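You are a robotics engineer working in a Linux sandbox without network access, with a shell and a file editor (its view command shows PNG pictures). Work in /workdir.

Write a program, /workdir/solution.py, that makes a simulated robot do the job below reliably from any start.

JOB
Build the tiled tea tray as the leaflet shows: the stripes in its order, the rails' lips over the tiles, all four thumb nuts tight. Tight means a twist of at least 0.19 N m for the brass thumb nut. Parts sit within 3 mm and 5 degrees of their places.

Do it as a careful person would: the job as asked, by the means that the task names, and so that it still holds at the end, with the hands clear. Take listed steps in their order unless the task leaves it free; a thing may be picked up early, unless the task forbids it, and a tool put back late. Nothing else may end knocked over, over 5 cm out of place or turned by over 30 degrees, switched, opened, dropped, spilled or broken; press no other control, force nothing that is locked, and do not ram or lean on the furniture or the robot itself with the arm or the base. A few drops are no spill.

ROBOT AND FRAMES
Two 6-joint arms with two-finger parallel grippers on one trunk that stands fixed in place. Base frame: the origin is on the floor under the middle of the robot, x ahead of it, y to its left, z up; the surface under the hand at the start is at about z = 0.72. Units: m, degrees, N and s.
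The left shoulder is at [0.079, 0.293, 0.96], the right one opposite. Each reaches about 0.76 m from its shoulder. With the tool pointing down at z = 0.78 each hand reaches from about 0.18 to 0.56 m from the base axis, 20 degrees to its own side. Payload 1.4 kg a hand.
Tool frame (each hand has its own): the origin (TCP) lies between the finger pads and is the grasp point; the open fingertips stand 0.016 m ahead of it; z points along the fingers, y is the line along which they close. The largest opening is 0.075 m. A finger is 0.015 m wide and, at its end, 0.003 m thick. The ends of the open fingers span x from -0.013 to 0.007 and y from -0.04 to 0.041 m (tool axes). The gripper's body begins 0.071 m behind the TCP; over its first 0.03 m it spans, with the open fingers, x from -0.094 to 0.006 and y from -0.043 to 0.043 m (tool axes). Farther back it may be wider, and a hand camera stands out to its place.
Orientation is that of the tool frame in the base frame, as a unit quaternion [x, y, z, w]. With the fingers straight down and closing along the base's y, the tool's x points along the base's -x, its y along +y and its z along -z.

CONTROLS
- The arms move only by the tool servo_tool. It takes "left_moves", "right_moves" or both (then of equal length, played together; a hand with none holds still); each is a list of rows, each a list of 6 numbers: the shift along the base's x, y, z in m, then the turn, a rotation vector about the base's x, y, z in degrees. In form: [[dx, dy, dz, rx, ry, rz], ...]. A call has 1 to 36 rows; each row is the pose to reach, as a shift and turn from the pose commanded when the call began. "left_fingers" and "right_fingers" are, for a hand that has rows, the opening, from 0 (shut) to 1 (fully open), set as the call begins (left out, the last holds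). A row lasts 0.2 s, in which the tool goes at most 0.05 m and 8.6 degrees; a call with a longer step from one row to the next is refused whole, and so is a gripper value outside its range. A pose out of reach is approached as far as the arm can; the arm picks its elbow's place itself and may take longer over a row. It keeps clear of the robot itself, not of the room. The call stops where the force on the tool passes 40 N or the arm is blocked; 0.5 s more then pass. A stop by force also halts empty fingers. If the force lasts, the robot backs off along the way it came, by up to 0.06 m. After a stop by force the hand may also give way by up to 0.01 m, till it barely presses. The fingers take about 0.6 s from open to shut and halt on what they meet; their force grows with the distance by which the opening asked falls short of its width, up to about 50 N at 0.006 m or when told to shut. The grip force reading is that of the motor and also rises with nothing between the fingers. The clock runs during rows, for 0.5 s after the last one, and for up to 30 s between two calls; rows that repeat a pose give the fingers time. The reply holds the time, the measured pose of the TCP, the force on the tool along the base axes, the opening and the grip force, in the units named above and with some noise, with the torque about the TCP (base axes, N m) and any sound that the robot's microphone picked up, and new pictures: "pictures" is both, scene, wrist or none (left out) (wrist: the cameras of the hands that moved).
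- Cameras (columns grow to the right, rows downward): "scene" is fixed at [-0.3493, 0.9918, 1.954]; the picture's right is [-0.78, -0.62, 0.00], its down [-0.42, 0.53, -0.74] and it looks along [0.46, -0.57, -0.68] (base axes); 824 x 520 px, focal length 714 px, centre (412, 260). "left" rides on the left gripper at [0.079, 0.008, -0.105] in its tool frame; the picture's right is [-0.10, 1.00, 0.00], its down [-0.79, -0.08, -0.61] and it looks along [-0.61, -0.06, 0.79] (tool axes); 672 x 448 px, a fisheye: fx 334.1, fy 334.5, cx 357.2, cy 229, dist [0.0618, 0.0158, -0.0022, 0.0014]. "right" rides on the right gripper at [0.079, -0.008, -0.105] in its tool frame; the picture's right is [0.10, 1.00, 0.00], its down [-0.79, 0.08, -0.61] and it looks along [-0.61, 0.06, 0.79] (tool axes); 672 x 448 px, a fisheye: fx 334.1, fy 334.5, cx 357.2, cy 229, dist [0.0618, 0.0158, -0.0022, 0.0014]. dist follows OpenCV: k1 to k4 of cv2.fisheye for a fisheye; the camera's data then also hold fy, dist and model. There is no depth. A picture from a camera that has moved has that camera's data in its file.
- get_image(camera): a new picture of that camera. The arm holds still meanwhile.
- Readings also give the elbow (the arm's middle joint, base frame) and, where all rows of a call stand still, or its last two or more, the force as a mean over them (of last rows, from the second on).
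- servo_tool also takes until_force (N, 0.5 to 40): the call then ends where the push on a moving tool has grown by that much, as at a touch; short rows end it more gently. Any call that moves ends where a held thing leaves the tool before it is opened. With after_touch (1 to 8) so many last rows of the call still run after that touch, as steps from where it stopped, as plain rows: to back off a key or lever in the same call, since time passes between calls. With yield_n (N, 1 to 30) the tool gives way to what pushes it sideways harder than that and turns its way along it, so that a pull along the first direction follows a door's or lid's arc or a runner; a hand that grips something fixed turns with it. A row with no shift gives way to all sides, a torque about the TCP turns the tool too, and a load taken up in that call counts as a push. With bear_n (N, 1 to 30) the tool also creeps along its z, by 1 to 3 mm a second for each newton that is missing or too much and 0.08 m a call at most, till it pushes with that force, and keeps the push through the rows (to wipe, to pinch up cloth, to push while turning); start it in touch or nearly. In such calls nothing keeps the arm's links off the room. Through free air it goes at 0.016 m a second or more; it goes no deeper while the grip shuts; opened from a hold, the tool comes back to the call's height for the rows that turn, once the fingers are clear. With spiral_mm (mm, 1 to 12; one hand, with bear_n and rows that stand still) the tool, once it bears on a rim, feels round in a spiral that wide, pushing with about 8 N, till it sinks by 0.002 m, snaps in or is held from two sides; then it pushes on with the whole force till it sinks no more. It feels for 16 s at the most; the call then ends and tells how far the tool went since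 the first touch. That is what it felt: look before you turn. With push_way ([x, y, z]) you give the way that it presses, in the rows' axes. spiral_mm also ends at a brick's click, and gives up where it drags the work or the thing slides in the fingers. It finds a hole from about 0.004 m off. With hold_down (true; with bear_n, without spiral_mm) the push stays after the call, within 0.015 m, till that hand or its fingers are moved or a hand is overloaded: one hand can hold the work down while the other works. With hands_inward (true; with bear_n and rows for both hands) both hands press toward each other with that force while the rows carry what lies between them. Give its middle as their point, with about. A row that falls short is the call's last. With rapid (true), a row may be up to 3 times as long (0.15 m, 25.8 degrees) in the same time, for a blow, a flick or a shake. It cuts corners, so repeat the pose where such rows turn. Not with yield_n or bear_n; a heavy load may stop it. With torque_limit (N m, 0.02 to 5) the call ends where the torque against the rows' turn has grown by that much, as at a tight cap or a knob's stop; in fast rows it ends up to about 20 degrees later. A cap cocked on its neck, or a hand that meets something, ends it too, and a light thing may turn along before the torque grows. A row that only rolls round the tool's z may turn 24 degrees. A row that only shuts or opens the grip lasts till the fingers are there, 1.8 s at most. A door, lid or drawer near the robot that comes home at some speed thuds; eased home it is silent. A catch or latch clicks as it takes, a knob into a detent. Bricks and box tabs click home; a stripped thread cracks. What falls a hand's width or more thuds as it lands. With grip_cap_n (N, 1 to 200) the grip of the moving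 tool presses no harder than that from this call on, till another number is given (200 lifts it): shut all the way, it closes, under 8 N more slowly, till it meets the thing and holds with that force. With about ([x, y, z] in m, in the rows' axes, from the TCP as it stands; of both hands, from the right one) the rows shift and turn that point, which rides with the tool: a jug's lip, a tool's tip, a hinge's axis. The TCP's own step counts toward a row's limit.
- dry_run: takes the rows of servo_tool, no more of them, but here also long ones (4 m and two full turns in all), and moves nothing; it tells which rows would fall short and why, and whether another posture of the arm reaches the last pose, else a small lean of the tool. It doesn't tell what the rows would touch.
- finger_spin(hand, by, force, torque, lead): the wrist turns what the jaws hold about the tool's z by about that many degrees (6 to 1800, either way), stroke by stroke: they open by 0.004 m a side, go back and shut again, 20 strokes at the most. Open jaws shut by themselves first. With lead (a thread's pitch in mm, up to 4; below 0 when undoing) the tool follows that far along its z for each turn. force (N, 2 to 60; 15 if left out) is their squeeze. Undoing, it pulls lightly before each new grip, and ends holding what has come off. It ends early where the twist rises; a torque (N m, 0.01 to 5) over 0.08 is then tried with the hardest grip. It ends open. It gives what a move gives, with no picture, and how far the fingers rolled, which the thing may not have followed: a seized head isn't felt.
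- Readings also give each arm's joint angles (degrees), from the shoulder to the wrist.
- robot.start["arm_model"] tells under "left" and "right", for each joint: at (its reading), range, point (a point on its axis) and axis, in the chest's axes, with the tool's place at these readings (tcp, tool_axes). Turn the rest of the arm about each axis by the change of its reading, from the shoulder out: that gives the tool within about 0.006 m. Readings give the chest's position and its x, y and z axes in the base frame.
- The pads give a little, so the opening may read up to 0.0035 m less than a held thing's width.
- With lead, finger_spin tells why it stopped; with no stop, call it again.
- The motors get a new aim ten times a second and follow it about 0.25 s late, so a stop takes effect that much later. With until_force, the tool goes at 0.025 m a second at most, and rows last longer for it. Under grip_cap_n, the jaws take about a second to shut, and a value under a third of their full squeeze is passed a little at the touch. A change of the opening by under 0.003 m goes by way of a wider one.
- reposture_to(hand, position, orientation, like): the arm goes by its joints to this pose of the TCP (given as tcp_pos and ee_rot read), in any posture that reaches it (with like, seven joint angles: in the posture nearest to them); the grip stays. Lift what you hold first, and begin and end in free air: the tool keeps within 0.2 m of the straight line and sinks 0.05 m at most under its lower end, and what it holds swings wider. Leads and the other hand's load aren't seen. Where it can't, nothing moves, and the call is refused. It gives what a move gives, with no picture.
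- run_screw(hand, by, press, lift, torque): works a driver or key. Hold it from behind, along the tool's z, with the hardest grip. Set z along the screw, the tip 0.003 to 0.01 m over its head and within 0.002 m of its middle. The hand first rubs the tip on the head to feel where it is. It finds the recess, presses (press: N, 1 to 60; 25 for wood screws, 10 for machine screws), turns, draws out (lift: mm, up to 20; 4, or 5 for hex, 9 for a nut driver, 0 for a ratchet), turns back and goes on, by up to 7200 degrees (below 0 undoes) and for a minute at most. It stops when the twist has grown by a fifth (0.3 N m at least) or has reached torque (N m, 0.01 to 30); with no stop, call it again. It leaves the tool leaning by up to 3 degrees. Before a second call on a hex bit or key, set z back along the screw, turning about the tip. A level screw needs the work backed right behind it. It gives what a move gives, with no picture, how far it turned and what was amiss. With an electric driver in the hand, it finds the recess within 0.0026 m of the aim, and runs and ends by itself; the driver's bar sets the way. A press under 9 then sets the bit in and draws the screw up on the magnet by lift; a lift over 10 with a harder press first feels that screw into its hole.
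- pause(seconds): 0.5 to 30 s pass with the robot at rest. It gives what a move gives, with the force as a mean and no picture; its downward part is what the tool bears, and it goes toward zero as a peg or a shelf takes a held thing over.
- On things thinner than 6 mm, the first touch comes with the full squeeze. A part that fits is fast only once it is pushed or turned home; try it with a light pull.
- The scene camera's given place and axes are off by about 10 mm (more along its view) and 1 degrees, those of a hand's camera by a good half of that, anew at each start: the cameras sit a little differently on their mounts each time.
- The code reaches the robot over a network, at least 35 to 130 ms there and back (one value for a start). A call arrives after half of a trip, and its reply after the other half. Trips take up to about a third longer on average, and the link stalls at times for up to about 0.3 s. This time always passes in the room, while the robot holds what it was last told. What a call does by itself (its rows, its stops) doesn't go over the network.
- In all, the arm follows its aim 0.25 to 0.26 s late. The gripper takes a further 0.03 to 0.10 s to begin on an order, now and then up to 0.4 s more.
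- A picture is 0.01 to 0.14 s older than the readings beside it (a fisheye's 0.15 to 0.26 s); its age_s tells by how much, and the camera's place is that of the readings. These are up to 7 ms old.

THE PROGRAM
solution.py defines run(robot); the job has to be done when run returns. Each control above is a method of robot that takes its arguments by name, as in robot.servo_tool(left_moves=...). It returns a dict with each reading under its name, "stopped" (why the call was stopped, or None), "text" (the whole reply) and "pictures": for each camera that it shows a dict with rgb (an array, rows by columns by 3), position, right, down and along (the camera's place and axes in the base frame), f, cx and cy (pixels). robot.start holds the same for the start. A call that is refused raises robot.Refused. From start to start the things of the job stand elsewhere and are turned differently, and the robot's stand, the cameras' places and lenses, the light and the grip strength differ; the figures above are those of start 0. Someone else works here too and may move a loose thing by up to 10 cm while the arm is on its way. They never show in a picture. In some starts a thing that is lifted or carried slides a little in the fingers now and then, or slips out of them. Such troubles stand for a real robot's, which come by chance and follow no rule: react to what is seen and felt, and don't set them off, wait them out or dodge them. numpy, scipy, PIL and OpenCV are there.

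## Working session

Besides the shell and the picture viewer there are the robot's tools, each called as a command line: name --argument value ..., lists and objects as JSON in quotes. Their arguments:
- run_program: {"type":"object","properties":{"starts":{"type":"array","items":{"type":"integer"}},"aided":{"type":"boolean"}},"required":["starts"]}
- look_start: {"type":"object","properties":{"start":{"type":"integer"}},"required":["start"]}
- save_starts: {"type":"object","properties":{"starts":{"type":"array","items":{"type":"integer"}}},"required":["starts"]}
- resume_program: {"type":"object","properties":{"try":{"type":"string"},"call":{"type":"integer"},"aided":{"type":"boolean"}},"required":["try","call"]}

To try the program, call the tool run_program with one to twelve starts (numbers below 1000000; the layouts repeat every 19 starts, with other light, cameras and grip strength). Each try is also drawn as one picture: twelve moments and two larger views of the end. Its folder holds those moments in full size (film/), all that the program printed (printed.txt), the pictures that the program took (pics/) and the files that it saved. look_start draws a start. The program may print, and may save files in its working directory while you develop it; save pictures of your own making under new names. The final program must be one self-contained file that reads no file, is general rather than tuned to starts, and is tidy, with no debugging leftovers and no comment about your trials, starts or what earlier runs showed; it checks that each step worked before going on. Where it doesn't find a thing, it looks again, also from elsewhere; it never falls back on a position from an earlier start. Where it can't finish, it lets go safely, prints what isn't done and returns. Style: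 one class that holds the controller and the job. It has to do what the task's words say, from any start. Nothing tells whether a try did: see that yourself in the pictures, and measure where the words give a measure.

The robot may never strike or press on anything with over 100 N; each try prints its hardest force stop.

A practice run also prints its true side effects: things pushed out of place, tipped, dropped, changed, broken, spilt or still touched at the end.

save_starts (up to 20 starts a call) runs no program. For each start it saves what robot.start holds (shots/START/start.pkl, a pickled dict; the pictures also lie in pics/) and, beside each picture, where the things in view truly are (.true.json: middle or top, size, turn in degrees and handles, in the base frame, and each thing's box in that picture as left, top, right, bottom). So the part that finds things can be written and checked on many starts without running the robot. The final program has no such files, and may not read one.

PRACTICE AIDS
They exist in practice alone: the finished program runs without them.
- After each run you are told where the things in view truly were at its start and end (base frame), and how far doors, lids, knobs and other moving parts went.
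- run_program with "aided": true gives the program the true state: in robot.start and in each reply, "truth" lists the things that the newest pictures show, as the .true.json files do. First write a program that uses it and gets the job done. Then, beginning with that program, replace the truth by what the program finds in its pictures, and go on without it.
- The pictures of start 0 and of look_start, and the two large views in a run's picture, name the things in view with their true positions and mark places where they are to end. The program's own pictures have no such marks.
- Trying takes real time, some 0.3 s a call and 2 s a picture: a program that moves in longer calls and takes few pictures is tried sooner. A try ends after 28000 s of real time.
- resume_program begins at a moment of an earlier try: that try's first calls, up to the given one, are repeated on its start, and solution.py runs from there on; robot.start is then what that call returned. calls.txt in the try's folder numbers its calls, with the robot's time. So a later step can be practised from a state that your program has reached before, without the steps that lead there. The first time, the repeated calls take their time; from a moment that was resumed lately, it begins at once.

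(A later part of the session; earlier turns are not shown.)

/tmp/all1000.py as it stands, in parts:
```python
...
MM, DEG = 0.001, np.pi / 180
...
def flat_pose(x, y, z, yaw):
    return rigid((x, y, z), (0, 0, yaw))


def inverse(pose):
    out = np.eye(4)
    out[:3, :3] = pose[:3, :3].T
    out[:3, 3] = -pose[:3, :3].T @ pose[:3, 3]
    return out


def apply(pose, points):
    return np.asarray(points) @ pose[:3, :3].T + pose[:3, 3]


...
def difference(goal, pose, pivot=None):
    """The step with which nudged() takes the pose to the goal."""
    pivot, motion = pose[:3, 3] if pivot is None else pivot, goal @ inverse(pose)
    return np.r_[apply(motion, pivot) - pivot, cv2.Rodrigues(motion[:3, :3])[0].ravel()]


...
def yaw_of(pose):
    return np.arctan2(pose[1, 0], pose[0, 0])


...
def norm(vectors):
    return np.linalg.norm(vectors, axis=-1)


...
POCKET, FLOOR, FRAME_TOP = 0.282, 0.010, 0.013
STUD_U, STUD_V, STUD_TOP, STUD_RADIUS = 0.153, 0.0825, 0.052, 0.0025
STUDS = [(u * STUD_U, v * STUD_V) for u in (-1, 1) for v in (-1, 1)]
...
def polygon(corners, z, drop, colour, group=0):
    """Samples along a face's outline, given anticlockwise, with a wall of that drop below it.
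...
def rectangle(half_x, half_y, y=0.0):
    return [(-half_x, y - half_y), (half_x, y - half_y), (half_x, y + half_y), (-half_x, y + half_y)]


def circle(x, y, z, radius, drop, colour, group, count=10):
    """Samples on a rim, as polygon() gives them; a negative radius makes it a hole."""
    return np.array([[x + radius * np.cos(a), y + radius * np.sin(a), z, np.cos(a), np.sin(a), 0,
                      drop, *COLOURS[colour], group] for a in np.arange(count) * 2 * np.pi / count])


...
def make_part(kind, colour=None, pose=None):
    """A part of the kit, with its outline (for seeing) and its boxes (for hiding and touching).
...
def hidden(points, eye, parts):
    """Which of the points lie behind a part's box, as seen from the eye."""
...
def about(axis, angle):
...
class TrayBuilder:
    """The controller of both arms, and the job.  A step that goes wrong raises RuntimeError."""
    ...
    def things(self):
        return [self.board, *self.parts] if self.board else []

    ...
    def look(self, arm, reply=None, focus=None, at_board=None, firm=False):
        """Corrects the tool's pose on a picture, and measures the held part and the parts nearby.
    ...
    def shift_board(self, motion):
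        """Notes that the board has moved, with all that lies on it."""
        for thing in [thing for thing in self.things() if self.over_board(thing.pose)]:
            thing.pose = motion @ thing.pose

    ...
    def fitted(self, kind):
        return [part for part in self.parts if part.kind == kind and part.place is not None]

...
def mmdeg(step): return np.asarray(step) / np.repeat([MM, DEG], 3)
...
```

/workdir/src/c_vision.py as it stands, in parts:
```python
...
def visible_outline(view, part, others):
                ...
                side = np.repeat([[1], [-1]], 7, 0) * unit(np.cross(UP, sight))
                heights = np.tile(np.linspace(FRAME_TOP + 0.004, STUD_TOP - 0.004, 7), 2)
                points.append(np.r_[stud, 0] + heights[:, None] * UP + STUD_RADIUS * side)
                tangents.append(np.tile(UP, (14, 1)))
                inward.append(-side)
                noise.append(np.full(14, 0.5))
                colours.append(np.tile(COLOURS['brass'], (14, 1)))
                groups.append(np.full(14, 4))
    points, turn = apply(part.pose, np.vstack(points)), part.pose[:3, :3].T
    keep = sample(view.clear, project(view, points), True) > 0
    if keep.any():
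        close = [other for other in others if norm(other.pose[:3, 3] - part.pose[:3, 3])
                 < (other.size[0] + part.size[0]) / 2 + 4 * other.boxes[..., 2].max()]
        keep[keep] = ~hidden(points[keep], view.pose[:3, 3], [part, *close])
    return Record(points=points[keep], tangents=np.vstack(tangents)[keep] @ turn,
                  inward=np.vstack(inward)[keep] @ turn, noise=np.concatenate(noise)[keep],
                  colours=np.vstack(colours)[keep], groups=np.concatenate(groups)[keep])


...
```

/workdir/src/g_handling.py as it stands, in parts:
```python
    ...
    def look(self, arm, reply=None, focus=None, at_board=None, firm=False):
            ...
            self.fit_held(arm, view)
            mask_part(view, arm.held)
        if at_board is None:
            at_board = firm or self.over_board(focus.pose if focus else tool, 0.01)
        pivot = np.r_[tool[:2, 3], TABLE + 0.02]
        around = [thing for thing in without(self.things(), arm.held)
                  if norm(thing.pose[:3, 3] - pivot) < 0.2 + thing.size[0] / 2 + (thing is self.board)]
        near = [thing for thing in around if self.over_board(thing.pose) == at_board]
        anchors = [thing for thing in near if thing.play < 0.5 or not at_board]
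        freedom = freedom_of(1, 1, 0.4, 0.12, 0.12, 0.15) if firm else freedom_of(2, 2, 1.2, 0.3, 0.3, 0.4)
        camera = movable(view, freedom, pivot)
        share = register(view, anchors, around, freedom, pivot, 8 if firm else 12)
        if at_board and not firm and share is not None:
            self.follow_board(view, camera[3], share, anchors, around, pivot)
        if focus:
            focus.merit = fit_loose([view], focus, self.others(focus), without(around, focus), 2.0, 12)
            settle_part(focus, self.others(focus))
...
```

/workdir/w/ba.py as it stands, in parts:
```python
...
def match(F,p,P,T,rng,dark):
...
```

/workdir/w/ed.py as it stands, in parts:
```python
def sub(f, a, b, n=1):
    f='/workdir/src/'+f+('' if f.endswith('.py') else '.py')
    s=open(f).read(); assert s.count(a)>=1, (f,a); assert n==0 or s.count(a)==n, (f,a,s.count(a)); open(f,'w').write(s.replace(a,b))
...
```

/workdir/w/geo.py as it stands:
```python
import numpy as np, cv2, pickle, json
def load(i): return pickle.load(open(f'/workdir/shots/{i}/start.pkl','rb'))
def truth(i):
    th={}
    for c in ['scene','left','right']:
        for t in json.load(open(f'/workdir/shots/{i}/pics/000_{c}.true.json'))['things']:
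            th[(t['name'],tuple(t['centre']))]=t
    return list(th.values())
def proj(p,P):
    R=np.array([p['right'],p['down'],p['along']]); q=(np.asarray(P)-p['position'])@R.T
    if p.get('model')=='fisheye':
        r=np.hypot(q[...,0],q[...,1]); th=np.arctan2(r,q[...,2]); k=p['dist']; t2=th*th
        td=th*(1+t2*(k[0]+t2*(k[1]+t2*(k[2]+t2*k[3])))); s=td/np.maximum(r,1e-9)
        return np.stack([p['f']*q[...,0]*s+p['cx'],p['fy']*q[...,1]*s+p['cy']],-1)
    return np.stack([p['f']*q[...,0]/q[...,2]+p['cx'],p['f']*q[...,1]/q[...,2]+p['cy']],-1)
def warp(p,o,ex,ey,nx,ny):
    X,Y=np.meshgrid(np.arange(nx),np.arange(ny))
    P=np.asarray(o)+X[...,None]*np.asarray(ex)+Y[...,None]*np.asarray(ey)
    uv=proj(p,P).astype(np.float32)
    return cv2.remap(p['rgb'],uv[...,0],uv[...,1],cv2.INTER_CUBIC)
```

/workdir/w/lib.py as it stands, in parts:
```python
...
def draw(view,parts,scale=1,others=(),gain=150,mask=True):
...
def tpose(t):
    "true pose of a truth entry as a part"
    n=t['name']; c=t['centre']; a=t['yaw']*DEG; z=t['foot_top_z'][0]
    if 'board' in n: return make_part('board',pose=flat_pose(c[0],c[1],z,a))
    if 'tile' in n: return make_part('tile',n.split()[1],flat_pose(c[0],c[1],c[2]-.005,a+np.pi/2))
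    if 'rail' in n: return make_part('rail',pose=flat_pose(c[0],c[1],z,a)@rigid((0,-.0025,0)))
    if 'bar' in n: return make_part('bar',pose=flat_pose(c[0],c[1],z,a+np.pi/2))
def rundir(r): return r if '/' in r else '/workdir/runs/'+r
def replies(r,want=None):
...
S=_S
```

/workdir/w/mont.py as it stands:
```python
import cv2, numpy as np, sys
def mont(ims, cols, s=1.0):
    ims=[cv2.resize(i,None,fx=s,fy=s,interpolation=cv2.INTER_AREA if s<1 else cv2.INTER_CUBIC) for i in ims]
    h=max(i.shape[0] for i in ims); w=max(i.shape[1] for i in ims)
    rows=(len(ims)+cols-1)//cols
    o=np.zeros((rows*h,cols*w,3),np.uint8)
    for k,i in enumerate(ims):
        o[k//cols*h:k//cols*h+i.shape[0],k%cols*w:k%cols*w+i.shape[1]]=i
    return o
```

View /workdir/w/a.png

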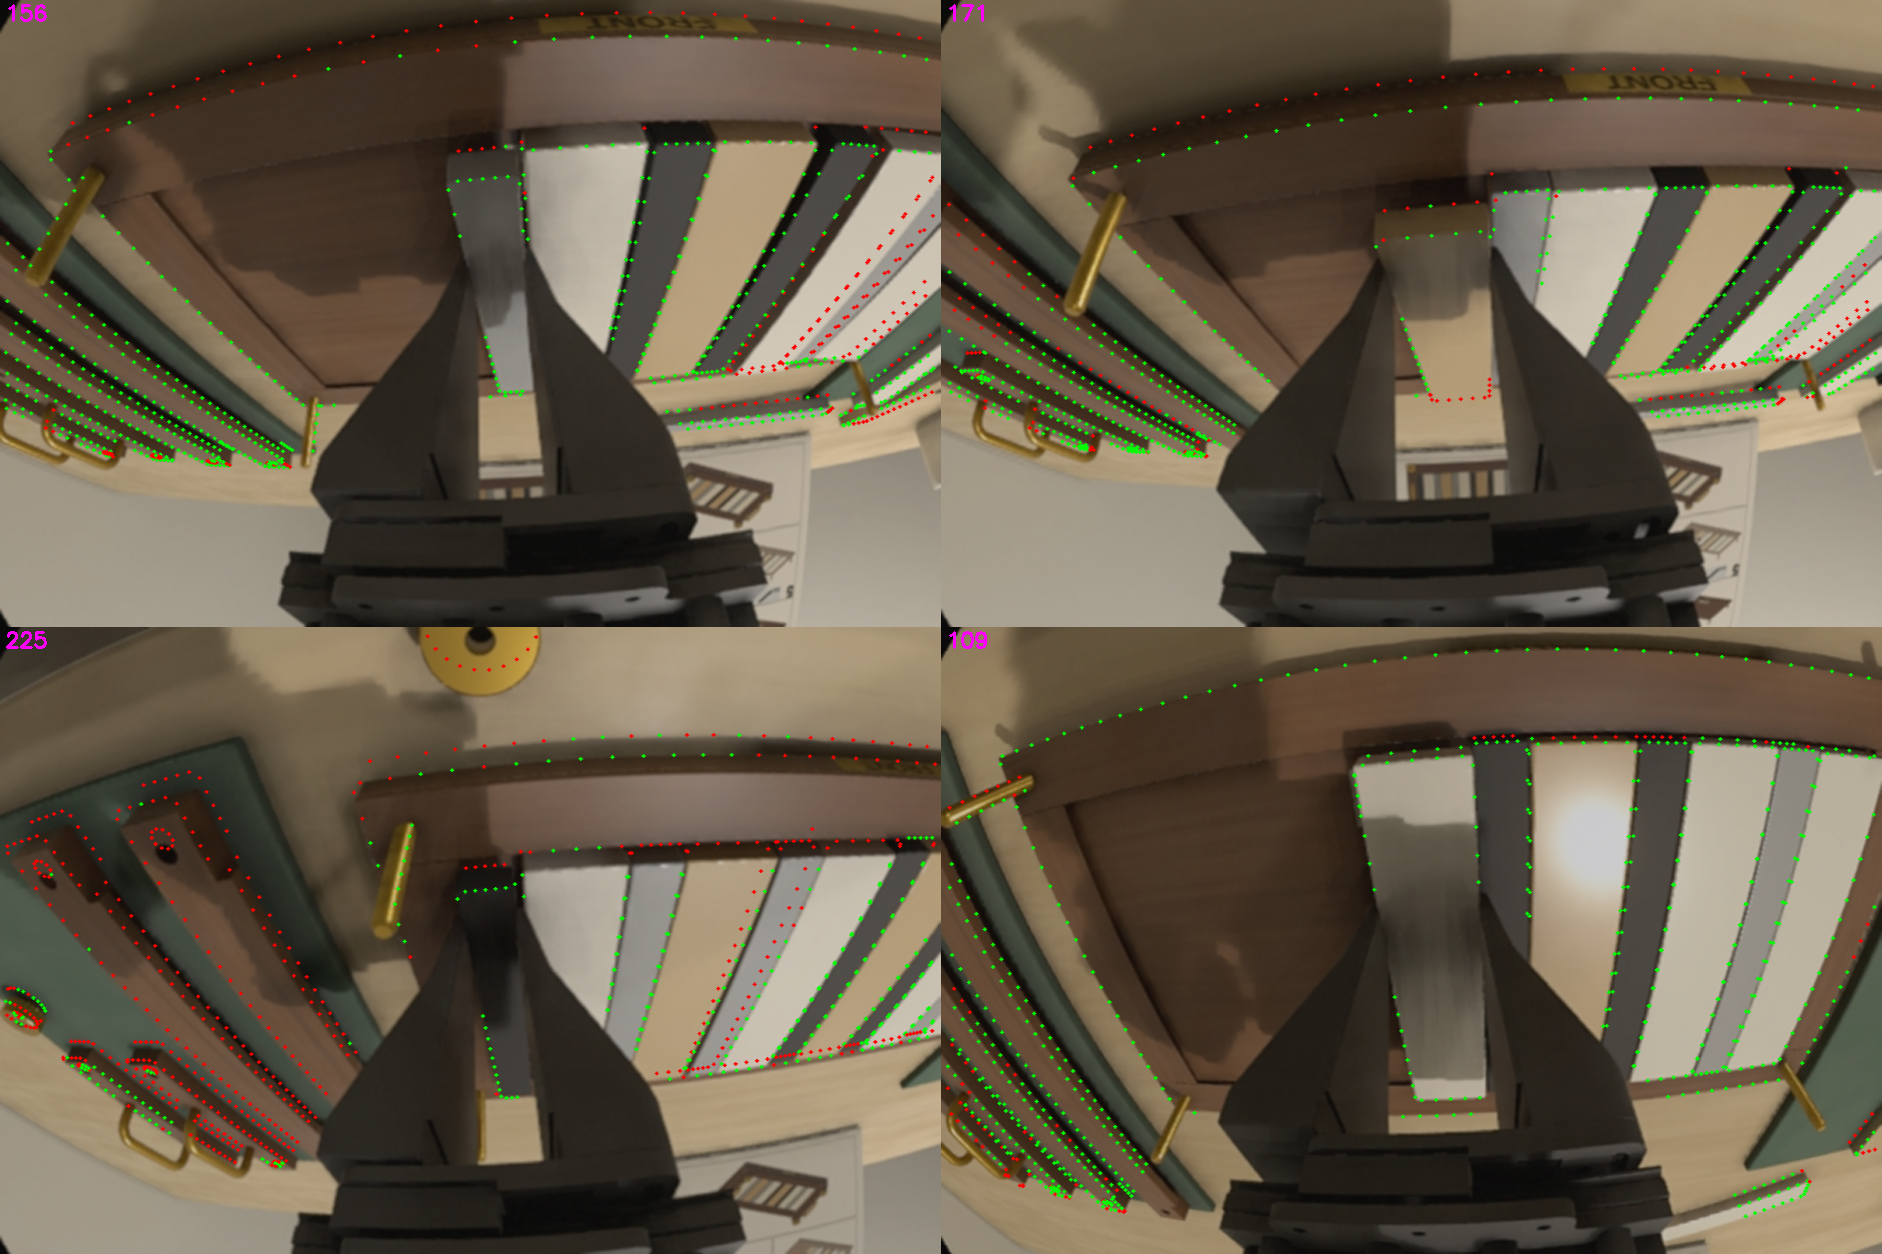

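```bash
cd /workdir && cat > w/bm.py <<'E'
"python w/bm.py [patch.py] [-v] : held tile vs truth for the looks of run 012, new looks in sequence"
from lib import *
import multiprocessing as mp
for a in sys.argv[1:]:
    if a.endswith('.py'): exec(open(a).read())
def dumps(run):
    f=open(rundir(run)+'/prelook.pkl','rb')
    while True:
        try: yield pickle.load(f)
        except EOFError: return
def restore(d):
    n,st,arm,focus,at_board,firm,rep=d
    b=TrayBuilder.__new__(TrayBuilder); vars(b).update(st); S.calls=n
    for t in b.things():
        fresh=make_part(t.kind,t.colour); t.outline,t.boxes=fresh.outline,fresh.boxes
    for p in rep['pictures'].values(): p['rgb']=cv2.imdecode(p['rgb'],1)
    return b
key=lambda t:round(t.place[0,3],4)
SHOW=[tuple(map(int,a.split(':'))) for a in sys.argv[1:] if ':' in a]
def one(s):
    out=[]; sure={}; board=None; tiles={}; held=None; ims=[]; log=[]
    for d in dumps('012_start%d'%s):
        n,st,arm,focus,at_board,firm,rep=d
        if n>{63:231,67:330,71:999,73:999,75:999}[s] or (SHOW and n>max([m for t,m in SHOW if t==s]+[0])): break
        part=arm.held or focus
        if not part or part.kind!='tile' or not (at_board or firm): continue
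        b=restore(d)
        if board is not None: b.shift_board(board@inverse(b.board.pose))
        for t in b.fitted('tile'):
            if t is focus and held: t.pose=flat_pose(*held[0][:2,3],t.pose[2,3],yaw_of(held[0]))
            elif key(t) in tiles: t.pose=tiles[key(t)]
        if arm.held and held and np.allclose(held[2],arm.first_grip): arm.grip=held[1]
        if firm: arm.sure_fix=sure[arm.side]
        try: view=b.look(arm,rep,focus,at_board,firm)
        except RuntimeError as e: print(s,n,e); continue
        if (s,n) in SHOW: cv2.imwrite('/tmp/s_%d_%d.png'%(s,n),draw(view,b.things(),1.4,mask=False,gain=120))
        sure[arm.side]=arm.sure_fix
        if board is not None and not np.allclose(board,b.board.pose): log.append((n,mmdeg(difference(b.board.pose,board))[[0,1,5]].round(1).tolist()))
        board=b.board.pose; tiles={key(t):t.pose for t in b.fitted('tile')}
        held=(arm.held.pose,arm.grip,arm.first_grip) if arm.held else None
        T=rep['truth']; bt=[t for t in T if 'board' in t['name']]
        if not bt: continue
        bp=tpose(bt[0]).pose
        if bp[:2,1]@bp[:2,3]<0: bp=bp@about(2,np.pi)
        est=apply(inverse(b.board.pose)@part.pose,(0,0,.005))
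        c=[apply(inverse(bp),np.array(t['centre'])) for t in T if 'tile' in t['name'] and part.colour in t['name']]
        if not c: continue
        c=min(c,key=lambda c:norm(c-est))
        if norm(c-est)<.012: out.append((s,n,firm,arm.held is not None,len(b.fitted('tile')),est[0]*1000,*((est-c)*1000)))
    return np.array(out),log
if __name__=='__main__':
    cv2.setNumThreads(1)
    with mp.Pool(2) as p: res=p.map(one,sorted({s for s,_ in SHOW}) or (63,67,73,75,71),1)
    if SHOW: cv2.imwrite('w/a.png',mont([cv2.imread('/tmp/s_%d_%d.png'%k) for k in SHOW],min(2,len(SHOW)))); sys.exit()
    allr=[]
    for A,log in res:
        X=np.c_[np.ones(len(A)),A[:,5]/100]; w=np.ones(len(A))
        for _ in range(20):
            k=np.linalg.solve(X.T@(X*w[:,None])+np.diag([8,2]),X.T@(w*A[:,7])); r=A[:,7]-X@k; w=1/(1+(r/.8)**2)
        A[:,7]=r; allr.append(A)
        if '-q' not in sys.argv: print(int(A[0,0]),len(A),'median',np.median(A[:,6:],0),'rms',np.sqrt((A[:,6:]**2).mean(0)),'>1.5:',(np.abs(A[:,6:])>1.5).sum(0),log)
    A=np.vstack(allr); print('ALL rms',np.sqrt((A[:,6:]**2).mean(0)),'>1.5:',(np.abs(A[:,6:])>1.5).sum(0),'>2.2:',(np.abs(A[:,6:])>2.2).sum(0),len(A))
    if '-v' in sys.argv: print(A[(np.abs(A[:,6:])>1.7).any(1)].round(1))
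E
export OMP_NUM_THREADS=1; python w/bm.py; cat w/ed.py; python - <<'E'
import sys; sys.path.insert(0,'w')
from ed import *
sub('c_vision',"""    points, turn = apply(part.pose, np.vstack(points)), part.pose[:3, :3].T
    keep""","""    points, turn = apply(part.pose, np.vstack(points)), part.pose[:3, :3].T
    inward, groups = np.vstack(inward) @ turn, np.concatenate(groups)
    keep""")
sub('c_vision',"keep[keep] = ~hidden(points[keep], view.pose[:3, 3], [part, *close])",
"keep[keep] = ~hidden((points - MM * inward * (groups == 4)[:, None])[keep], view.pose[:3, 3], [part, *close])")
sub('c_vision',"""                  inward=np.vstack(inward)[keep] @ turn, noise=np.concatenate(noise)[keep],
                  colours=np.vstack(colours)[keep], groups=np.concatenate(groups)[keep])""",
"""                  inward=inward[keep], noise=np.concatenate(noise)[keep],
                  colours=np.vstack(colours)[keep], groups=groups[keep])""")
E
python w/bm.py
```

```text
63 94 median [ 0.4   0.01 -0.21] rms [0.99 0.88 0.86] >1.5: [4 5 8] [(231, [3.2, -0.6, 0.2])]
67 87 median [ 0.56  0.06 -0.29] rms [1.32 0.89 1.19] >1.5: [18  7 11] [(66, [2.0, -3.3, 0.1]), (75, [-1.0, 3.1, -0.3])]
73 98 median [ 0.26  0.03 -0.16] rms [0.7  0.63 0.49] >1.5: [4 2 0] [(133, [-0.2, 3.0, -0.2])]
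75 83 median [ 0.4  -0.07 -0.45] rms [0.8  0.43 0.84] >1.5: [7 0 7] []
71 71 median [ 0.29  0.08 -0.65] rms [0.46 0.57 0.88] >1.5: [0 1 8] []
ALL rms [0.91 0.71 0.87] >1.5: [33 15 34] >2.2: [13  5 10] 433
def sub(f, a, b, n=1):
    f='/workdir/src/'+f+('' if f.endswith('.py') else '.py')
    s=open(f).read(); assert s.count(a)>=1, (f,a); assert n==0 or s.count(a)==n, (f,a,s.count(a)); open(f,'w').write(s.replace(a,b))
def between(f, a, b, new):
    f='/workdir/src/'+f+('' if f.endswith('.py') else '.py')
    s=open(f).read(); assert s.count(a)==1,(a,s.count(a)); i=s.index(a); j=len(s) if b is None else s.index(b,i+1); open(f,'w').write(s[:i]+new+s[j:])
63 94 median [ 0.32 -0.   -0.14] rms [0.92 0.87 0.83] >1.5: [3 4 7] [(231, [3.1, -0.7, 0.2])]
67 87 median [ 0.49  0.09 -0.23] rms [0.68 0.72 0.96] >1.5: [2 5 7] [(66, [1.7, -3.4, 0.1]), (75, [-0.9, 3.1, -0.3])]
73 98 median [ 0.19  0.02 -0.19] rms [0.62 0.68 0.5 ] >1.5: [3 7 0] [(160, [-0.6, 3.2, -0.0])]
75 83 median [ 0.37 -0.09 -0.44] rms [0.57 0.42 0.79] >1.5: [1 0 4] []
71 71 median [ 0.23  0.08 -0.62] rms [0.46 0.58 0.91] >1.5: [0 1 9] []
ALL rms [0.68 0.68 0.8 ] >1.5: [ 9 17 27] >2.2: [ 2  4 10] 433
```

```bash
cd /workdir && export OMP_NUM_THREADS=1; python - <<'E'
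import sys; sys.path.insert(0,'w')
from ed import *
sub('g_handling',"anchors = [thing for thing in near if thing.play < 0.5 or not at_board]","anchors = [thing for thing in near if thing is self.board or thing.place is not None and thing is not focus or not at_board]")
E
python w/bm.py -v; python w/bm.py 67:66 73:160 63:225 71:153
```

```text
63 94 median [ 0.32 -0.01 -0.13] rms [0.77 0.84 0.82] >1.5: [5 3 5] [(231, [3.7, -4.3, -0.1])]
67 87 median [ 0.61  0.06 -0.53] rms [2.13 1.01 1.35] >1.5: [28 11 19] [(66, [1.7, -3.4, 0.1]), (75, [-1.1, 3.4, -0.1]), (144, [-0.3, 3.4, -0.6]), (171, [-2.2, -2.6, -0.0])]
73 98 median [ 0.22  0.02 -0.21] rms [0.64 0.72 0.59] >1.5: [2 8 1] [(159, [-0.3, 3.4, -0.2])]
75 83 median [ 0.29 -0.08 -0.42] rms [0.59 0.43 0.77] >1.5: [2 0 4] []
71 71 median [ 0.19  0.06 -0.59] rms [0.41 0.55 0.83] >1.5: [0 1 7] []
ALL rms [1.11 0.75 0.9 ] >1.5: [37 23 36] >2.2: [26  7 15] 433
[[  63.    35.     0.     1.     0.  -124.2   -0.2    0.2    2.8]
 [  63.   169.     0.     0.     9.    64.9    2.9   -0.7   -0. ]
 [  63.   176.     0.     1.     9.    87.7    1.7   -0.4   -0.7]
 [  63.   225.     1.     1.    11.   132.7   -0.3    0.5   -4.1]
 [  63.   226.     1.     1.    11.   130.3    1.3    2.1   -0.4]
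 [  63.   227.     1.     1.    11.   130.6    1.6    3.5   -1.4]
 [  63.   229.     1.     1.    11.   131.6    3.6    4.7    1.9]
 [  63.   231.     0.     0.    12.   130.1    2.1    1.5   -2. ]
 [  67.   104.     1.     1.     3.   -52.     0.    -0.7   -1.7]
 [  67.   128.     0.     1.     5.    -2.     6.     0.3   -1.1]
 [  67.   129.     1.     1.     5.    -1.6    6.4    0.5   -1.4]
 [  67.   131.     0.     0.     6.    -4.5    3.5   -0.    -0. ]
 [  67.   138.     0.     1.     6.    21.     5.1    1.    -2.6]
 [  67.   139.     1.     1.     6.    22.     5.     1.2   -1.5]
 [  67.   140.     1.     1.     6.    21.8    4.8    0.7   -2.2]
 [  67.   141.     1.     1.     6.    21.1    5.     0.8   -2.1]
 [  67.   142.     1.     1.     6.    20.7    4.7    0.9   -1.9]
 [  67.   144.     0.     0.     7.    20.2    4.2   -0.9   -0. ]
 [  67.   155.     0.     1.     7.    45.     3.     1.5   -1.5]
 [  67.   156.     0.     1.     7.    43.5    3.6    1.2   -1.1]
 [  67.   157.     1.     1.     7.    41.9    2.9    1.1   -2. ]
 [  67.   158.     1.     1.     7.    42.6    3.5    0.8   -1.4]
 [  67.   159.     1.     1.     7.    41.     3.     1.5   -2.3]
 [  67.   160.     1.     1.     7.    40.7    3.6    1.8   -1.7]
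 [  67.   161.     1.     1.     7.    40.4    3.4    1.5   -1.9]
 [  67.   162.     1.     1.     7.    40.2    3.2    1.3   -2.3]
 [  67.   164.     0.     0.     8.    39.8    2.8   -0.4   -0. ]
 [  67.   170.     0.     1.     8.    64.4    2.4    2.7   -3.4]
 [  67.   171.     0.     1.     8.    62.7    2.6    1.9   -4.1]
 [  67.   172.     1.     1.     8.    62.5    2.4    2.5   -4.1]
 [  67.   173.     1.     1.     8.    62.8    2.     4.4   -0.9]
 [  67.   174.     1.     1.     8.    62.2    1.4    2.6   -1.7]
 [  67.   175.     1.     1.     8.    62.8    1.9    1.6   -3.3]
 [  67.   176.     1.     1.     8.    62.8    2.8    2.    -3.6]
 [  67.   177.     1.     1.     8.    62.5    2.5    2.6   -3.1]
 [  67.   187.     0.     1.     9.     4.3    2.3   -0.1    0.3]
 [  73.   114.     0.     0.     6.    -7.7   -0.7   -1.7    2.3]
 [  73.   132.     0.     1.     6.    17.     0.     1.8    0. ]
 [  73.   135.     1.     1.     6.    17.4    0.4    2.1   -1.1]
 [  73.   208.     0.     1.     9.    -0.5    0.5    1.8   -0.4]
 [  75.    69.     0.     1.     3.   -52.2   -0.1   -0.2   -1.9]
 [  75.    70.     1.     1.     3.   -53.4   -0.4    0.2   -1.8]
 [  75.    71.     1.     1.     3.   -53.5   -0.5    0.4   -1.9]
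 [  75.   190.     0.     0.    12.   134.8    0.7    0.7   -3. ]
 [  71.    91.     0.     1.     5.    -5.8    0.2    1.    -1.7]
 [  71.   153.     1.     1.     9.    85.7    0.7   -0.    -2.3]
 [  71.   168.     0.     0.    11.   108.6    0.6    2.2   -1. ]]
```

View /workdir/w/a.png

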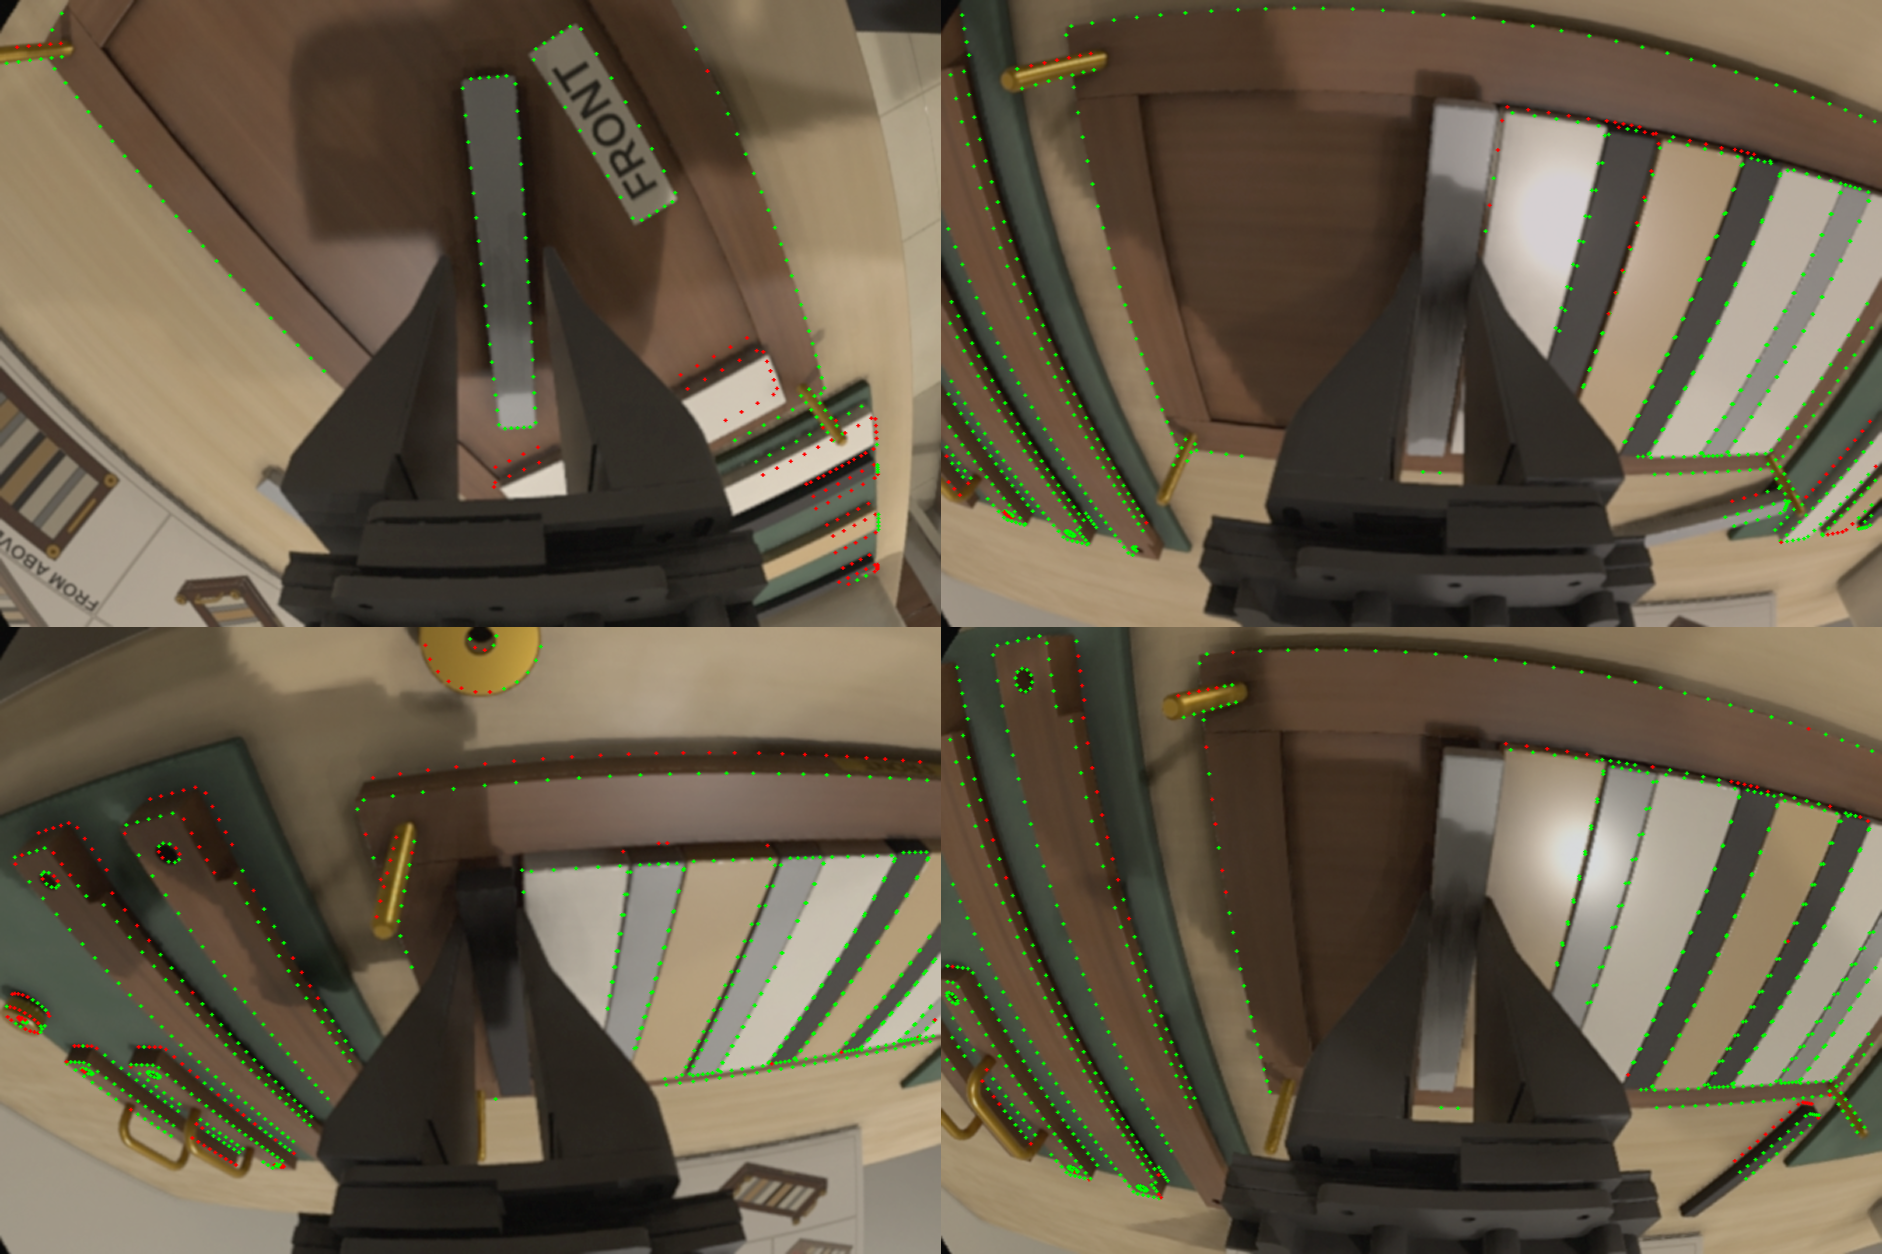

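```bash
cd /workdir && export OMP_NUM_THREADS=1; python - <<'E'
import sys; sys.path.insert(0,'w')
from ed import *
sub('g_handling',"anchors = [thing for thing in near if thing is self.board or thing.place is not None and thing is not focus or not at_board]","anchors = [thing for thing in near if thing.play < 0.5 or not at_board]")
from lib import *
for s in (63,67,71,73,75):
    last=None; o=[]
    for n,(_,_,rep) in replies('012_start%d'%s,[]).items():
        for t in rep.get('truth') or []:
            if 'board' in t['name']:
                c=(*np.round(np.array(t['centre'][:2])*1000).astype(int).tolist(),t['yaw'])
                if c!=last: o.append((n,c)); last=c
    print(s,o[:14])
E
cat > w/pa.py <<'E'
_mp=make_part
def make_part(kind,colour=None,pose=None):
    p=_mp(kind,colour,pose)
    if kind=='board':
        e=polygon(rectangle(0.141,0.071)[::-1],FRAME_TOP,0.003,'walnut',-3)
        p.outline=np.vstack([p.outline,e])
    return p
E
cat > w/pb.py <<'E'
_mp2=make_part
def make_part(kind,colour=None,pose=None):
    p=_mp2(kind,colour,pose)
    if kind=='board':
        p.outline=np.vstack([p.outline]+[circle(x,y,STUD_TOP,STUD_RADIUS,0.03,'brass',-2,12) for x,y in STUDS])
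    return p
E
python w/bm.py w/pa.py;  python w/bm.py w/pb.py
```

```text
63 [(0, (370, -10, -90.0))]
67 [(0, (485, -49, -88.0))]
71 [(0, (470, -10, -90.0))]
73 [(0, (476, -108, -90.0)), (54, (477, -106, -90.0)), (225, (477, -105, -90.0))]
75 [(0, (365, 1, -89.0))]
63 94 median [ 0.22  0.05 -0.01] rms [0.6  0.8  0.75] >1.5: [2 4 5] [(182, [0.5, -3.3, 0.1]), (231, [2.7, -2.9, 0.2])]
67 87 median [ 0.44  0.06 -0.09] rms [0.57 0.62 0.87] >1.5: [1 3 7] [(66, [1.7, -3.4, 0.1]), (75, [-1.4, 3.3, -0.1])]
73 98 median [ 0.18  0.05 -0.09] rms [0.62 0.68 0.53] >1.5: [3 4 1] [(160, [-0.6, 3.3, -0.0])]
75 83 median [ 0.23 -0.06 -0.34] rms [0.47 0.45 0.74] >1.5: [0 0 4] []
71 71 median [ 0.01  0.04 -0.44] rms [0.34 0.53 0.7 ] >1.5: [0 1 5] []
ALL rms [0.54 0.64 0.73] >1.5: [ 6 12 22] >2.2: [ 1  4 10] 433
63 94 median [ 0.26  0.02 -0.15] rms [0.73 0.82 0.71] >1.5: [2 3 4] [(222, [0.2, -3.3, 0.1]), (231, [3.2, -2.6, 0.1])]
67 87 median [ 0.51  0.04 -0.16] rms [0.66 0.68 0.89] >1.5: [1 5 7] [(66, [1.7, -3.3, 0.1]), (75, [-1.1, 3.3, -0.1])]
73 98 median [ 0.18  0.02 -0.13] rms [0.66 0.65 0.47] >1.5: [3 4 0] [(160, [-0.6, 3.3, -0.0])]
75 83 median [ 0.31 -0.07 -0.4 ] rms [0.57 0.43 0.75] >1.5: [1 0 4] []
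71 71 median [ 0.2   0.07 -0.54] rms [0.42 0.55 0.81] >1.5: [0 1 7] []
ALL rms [0.63 0.65 0.73] >1.5: [ 7 13 22] >2.2: [1 4 9] 433
```

```bash
cd /workdir && export OMP_NUM_THREADS=1; python - <<'E'
import re,numpy as np
np.set_printoptions(suppress=True,precision=1,linewidth=200)
for s in (63,67,71,73,75,60,64,65,66):
    L={'l':[],'r':[]}
    for line in open('runs/012_start%d/log.txt'%s):
        m=re.match(r'\s*(\d+)\s+[\d.]+\s+\. (\w) \[(.*?)\] lag \[(.*?)\](.*)',line)
        if m and 'PIC' in m[5]: L[m[2]].append([int(m[1]),*map(float,m[4].split())])
    for k,v in L.items():
        v=np.array(v)
        if len(v)>25:
            a,b=v[:len(v)//2],v[len(v)//2:]
            print(s,k,len(v),'first',np.median(a[:,1:],0),'sd',a[:,1:].std(0),' second',np.median(b[:,1:],0))
E
grep -h "out of reach" -r runs/012_start6*/calls.txt | head -3; python - <<'E'
import pickle,collections,re
D=pickle.load(open('/workdir/runs/013_start2/dry.pkl','rb'))
print(collections.Counter(re.sub(r'\d+','#',d[4].split('(')[0]) for d in D).most_common(8))
E
```

```text
63 l 169 first [ 0.7 -0.5  0.9 -0.1 -0.1  0. ] sd [2.1 2.3 1.6 0.5 0.4 0.3]  second [ 0.  -0.7 -0.8 -0.1  0.   0. ]
63 r 84 first [ 0.2  0.  -0.2  0.  -0.2 -0.2] sd [1.  1.  1.5 0.2 0.2 0.2]  second [-0.2  0.6 -0.6  0.  -0.1 -0.2]
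67 l 170 first [ 0.8 -1.2  0.9  0.1 -0.5  0. ] sd [4.1 3.4 2.9 1.1 1.1 0.2]  second [ 1.   2.7  0.7  0.1 -0.2  0.2]
67 r 79 first [ 0.5 -0.5  1.4  0.   0.  -0.1] sd [1.  0.8 1.4 0.1 0.2 0.2]  second [ 0.5 -0.3  1.9  0.2  0.  -0.1]
71 l 92 first [-0.3  0.5  0.8 -0.1  0.   0. ] sd [1.  0.8 1.  0.2 0.2 0.2]  second [-0.9  0.6  0.3 -0.1  0.1  0. ]
71 r 38 first [ 0.4 -0.5  0.2  0.   0.   0. ] sd [0.6 0.9 1.1 0.2 0.2 0.2]  second [ 0.4 -0.8  0.7  0.  -0.1 -0.1]
73 l 91 first [ 0.  -0.4  0.1 -0.1 -0.1  0. ] sd [0.8 1.6 1.1 0.4 0.2 0.2]  second [-0.8 -0.2  0.  -0.1  0.2 -0.1]
73 r 65 first [-0.1  0.1  0.8  0.   0.   0. ] sd [0.9 1.1 1.2 0.2 0.2 0.2]  second [ 0.  -0.8 -0.8 -0.1  0.   0. ]
75 l 103 first [-0.5 -0.3  0.6 -0.1  0.1  0.1] sd [1.2 0.6 0.8 0.2 0.4 0.2]  second [-0.2 -0.2  0.6 -0.1  0.1  0. ]
75 r 52 first [ 0.1 -0.5  0.   0.  -0.1  0.1] sd [0.6 0.8 0.8 0.3 0.2 0.3]  second [ 0.2 -0.3  0.1  0.1 -0.1 -0.1]
60 l 287 first [ 0.2 -0.5  0.2 -0.2  0.   0.1] sd [0.8 1.  1.  0.3 0.2 0.2]  second [ 0.1  0.6 -0.8 -0.4  0.   0.3]
60 r 47 first [-0.1  0.4  0.   0.   0.1 -0.1] sd [1.2 1.1 1.1 0.2 0.2 0.2]  second [-0.2  0.5 -0.5  0.   0.1  0. ]
64 l 268 first [ 0.  -0.3  0.6 -0.2  0.1  0.3] sd [1.9 0.6 1.1 0.2 0.5 0.6]  second [ 0.  -0.6  0.6 -0.2 -0.1  0.5]
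64 r 57 first [ 0.   0.1  0.2  0.  -0.1  0.1] sd [0.8 0.7 1.  0.2 0.2 0.2]  second [-0.4 -0.2 -0.1  0.   0.   0. ]
65 l 319 first [ 0.1  0.2  0.1  0.  -0.1  0.1] sd [0.6 0.7 1.  0.3 0.2 0.3]  second [ 0.6  1.8 -1.   0.  -0.2  0.6]
65 r 41 first [ 0.2 -0.4  0.1  0.   0.   0. ] sd [0.4 0.6 0.7 0.1 0.2 0.2]  second [-0.2 -0.1 -0.2  0.   0.   0. ]
66 l 271 first [-0.1 -0.4  0.8 -0.2  0.   0.2] sd [0.7 0.7 1.1 0.2 0.2 0.3]  second [-0.3 -0.6  1.  -0.1 -0.1  0.4]
66 r 58 first [-0.3 -0.2  0.2  0.   0.1  0. ] sd [0.7 0.7 1.1 0.2 0.2 0.2]  second [-0.6 -0.5  0.1 -0.1  0.1  0. ]
[('every row is in reach', 168), ('right hand would fall short: row # ', 134), ('right hand would fall short: row #, # ', 87), ('right hand would fall short: row #, #, # ', 28), ('right hand would fall short: row #, #, #, # ', 3)]
```

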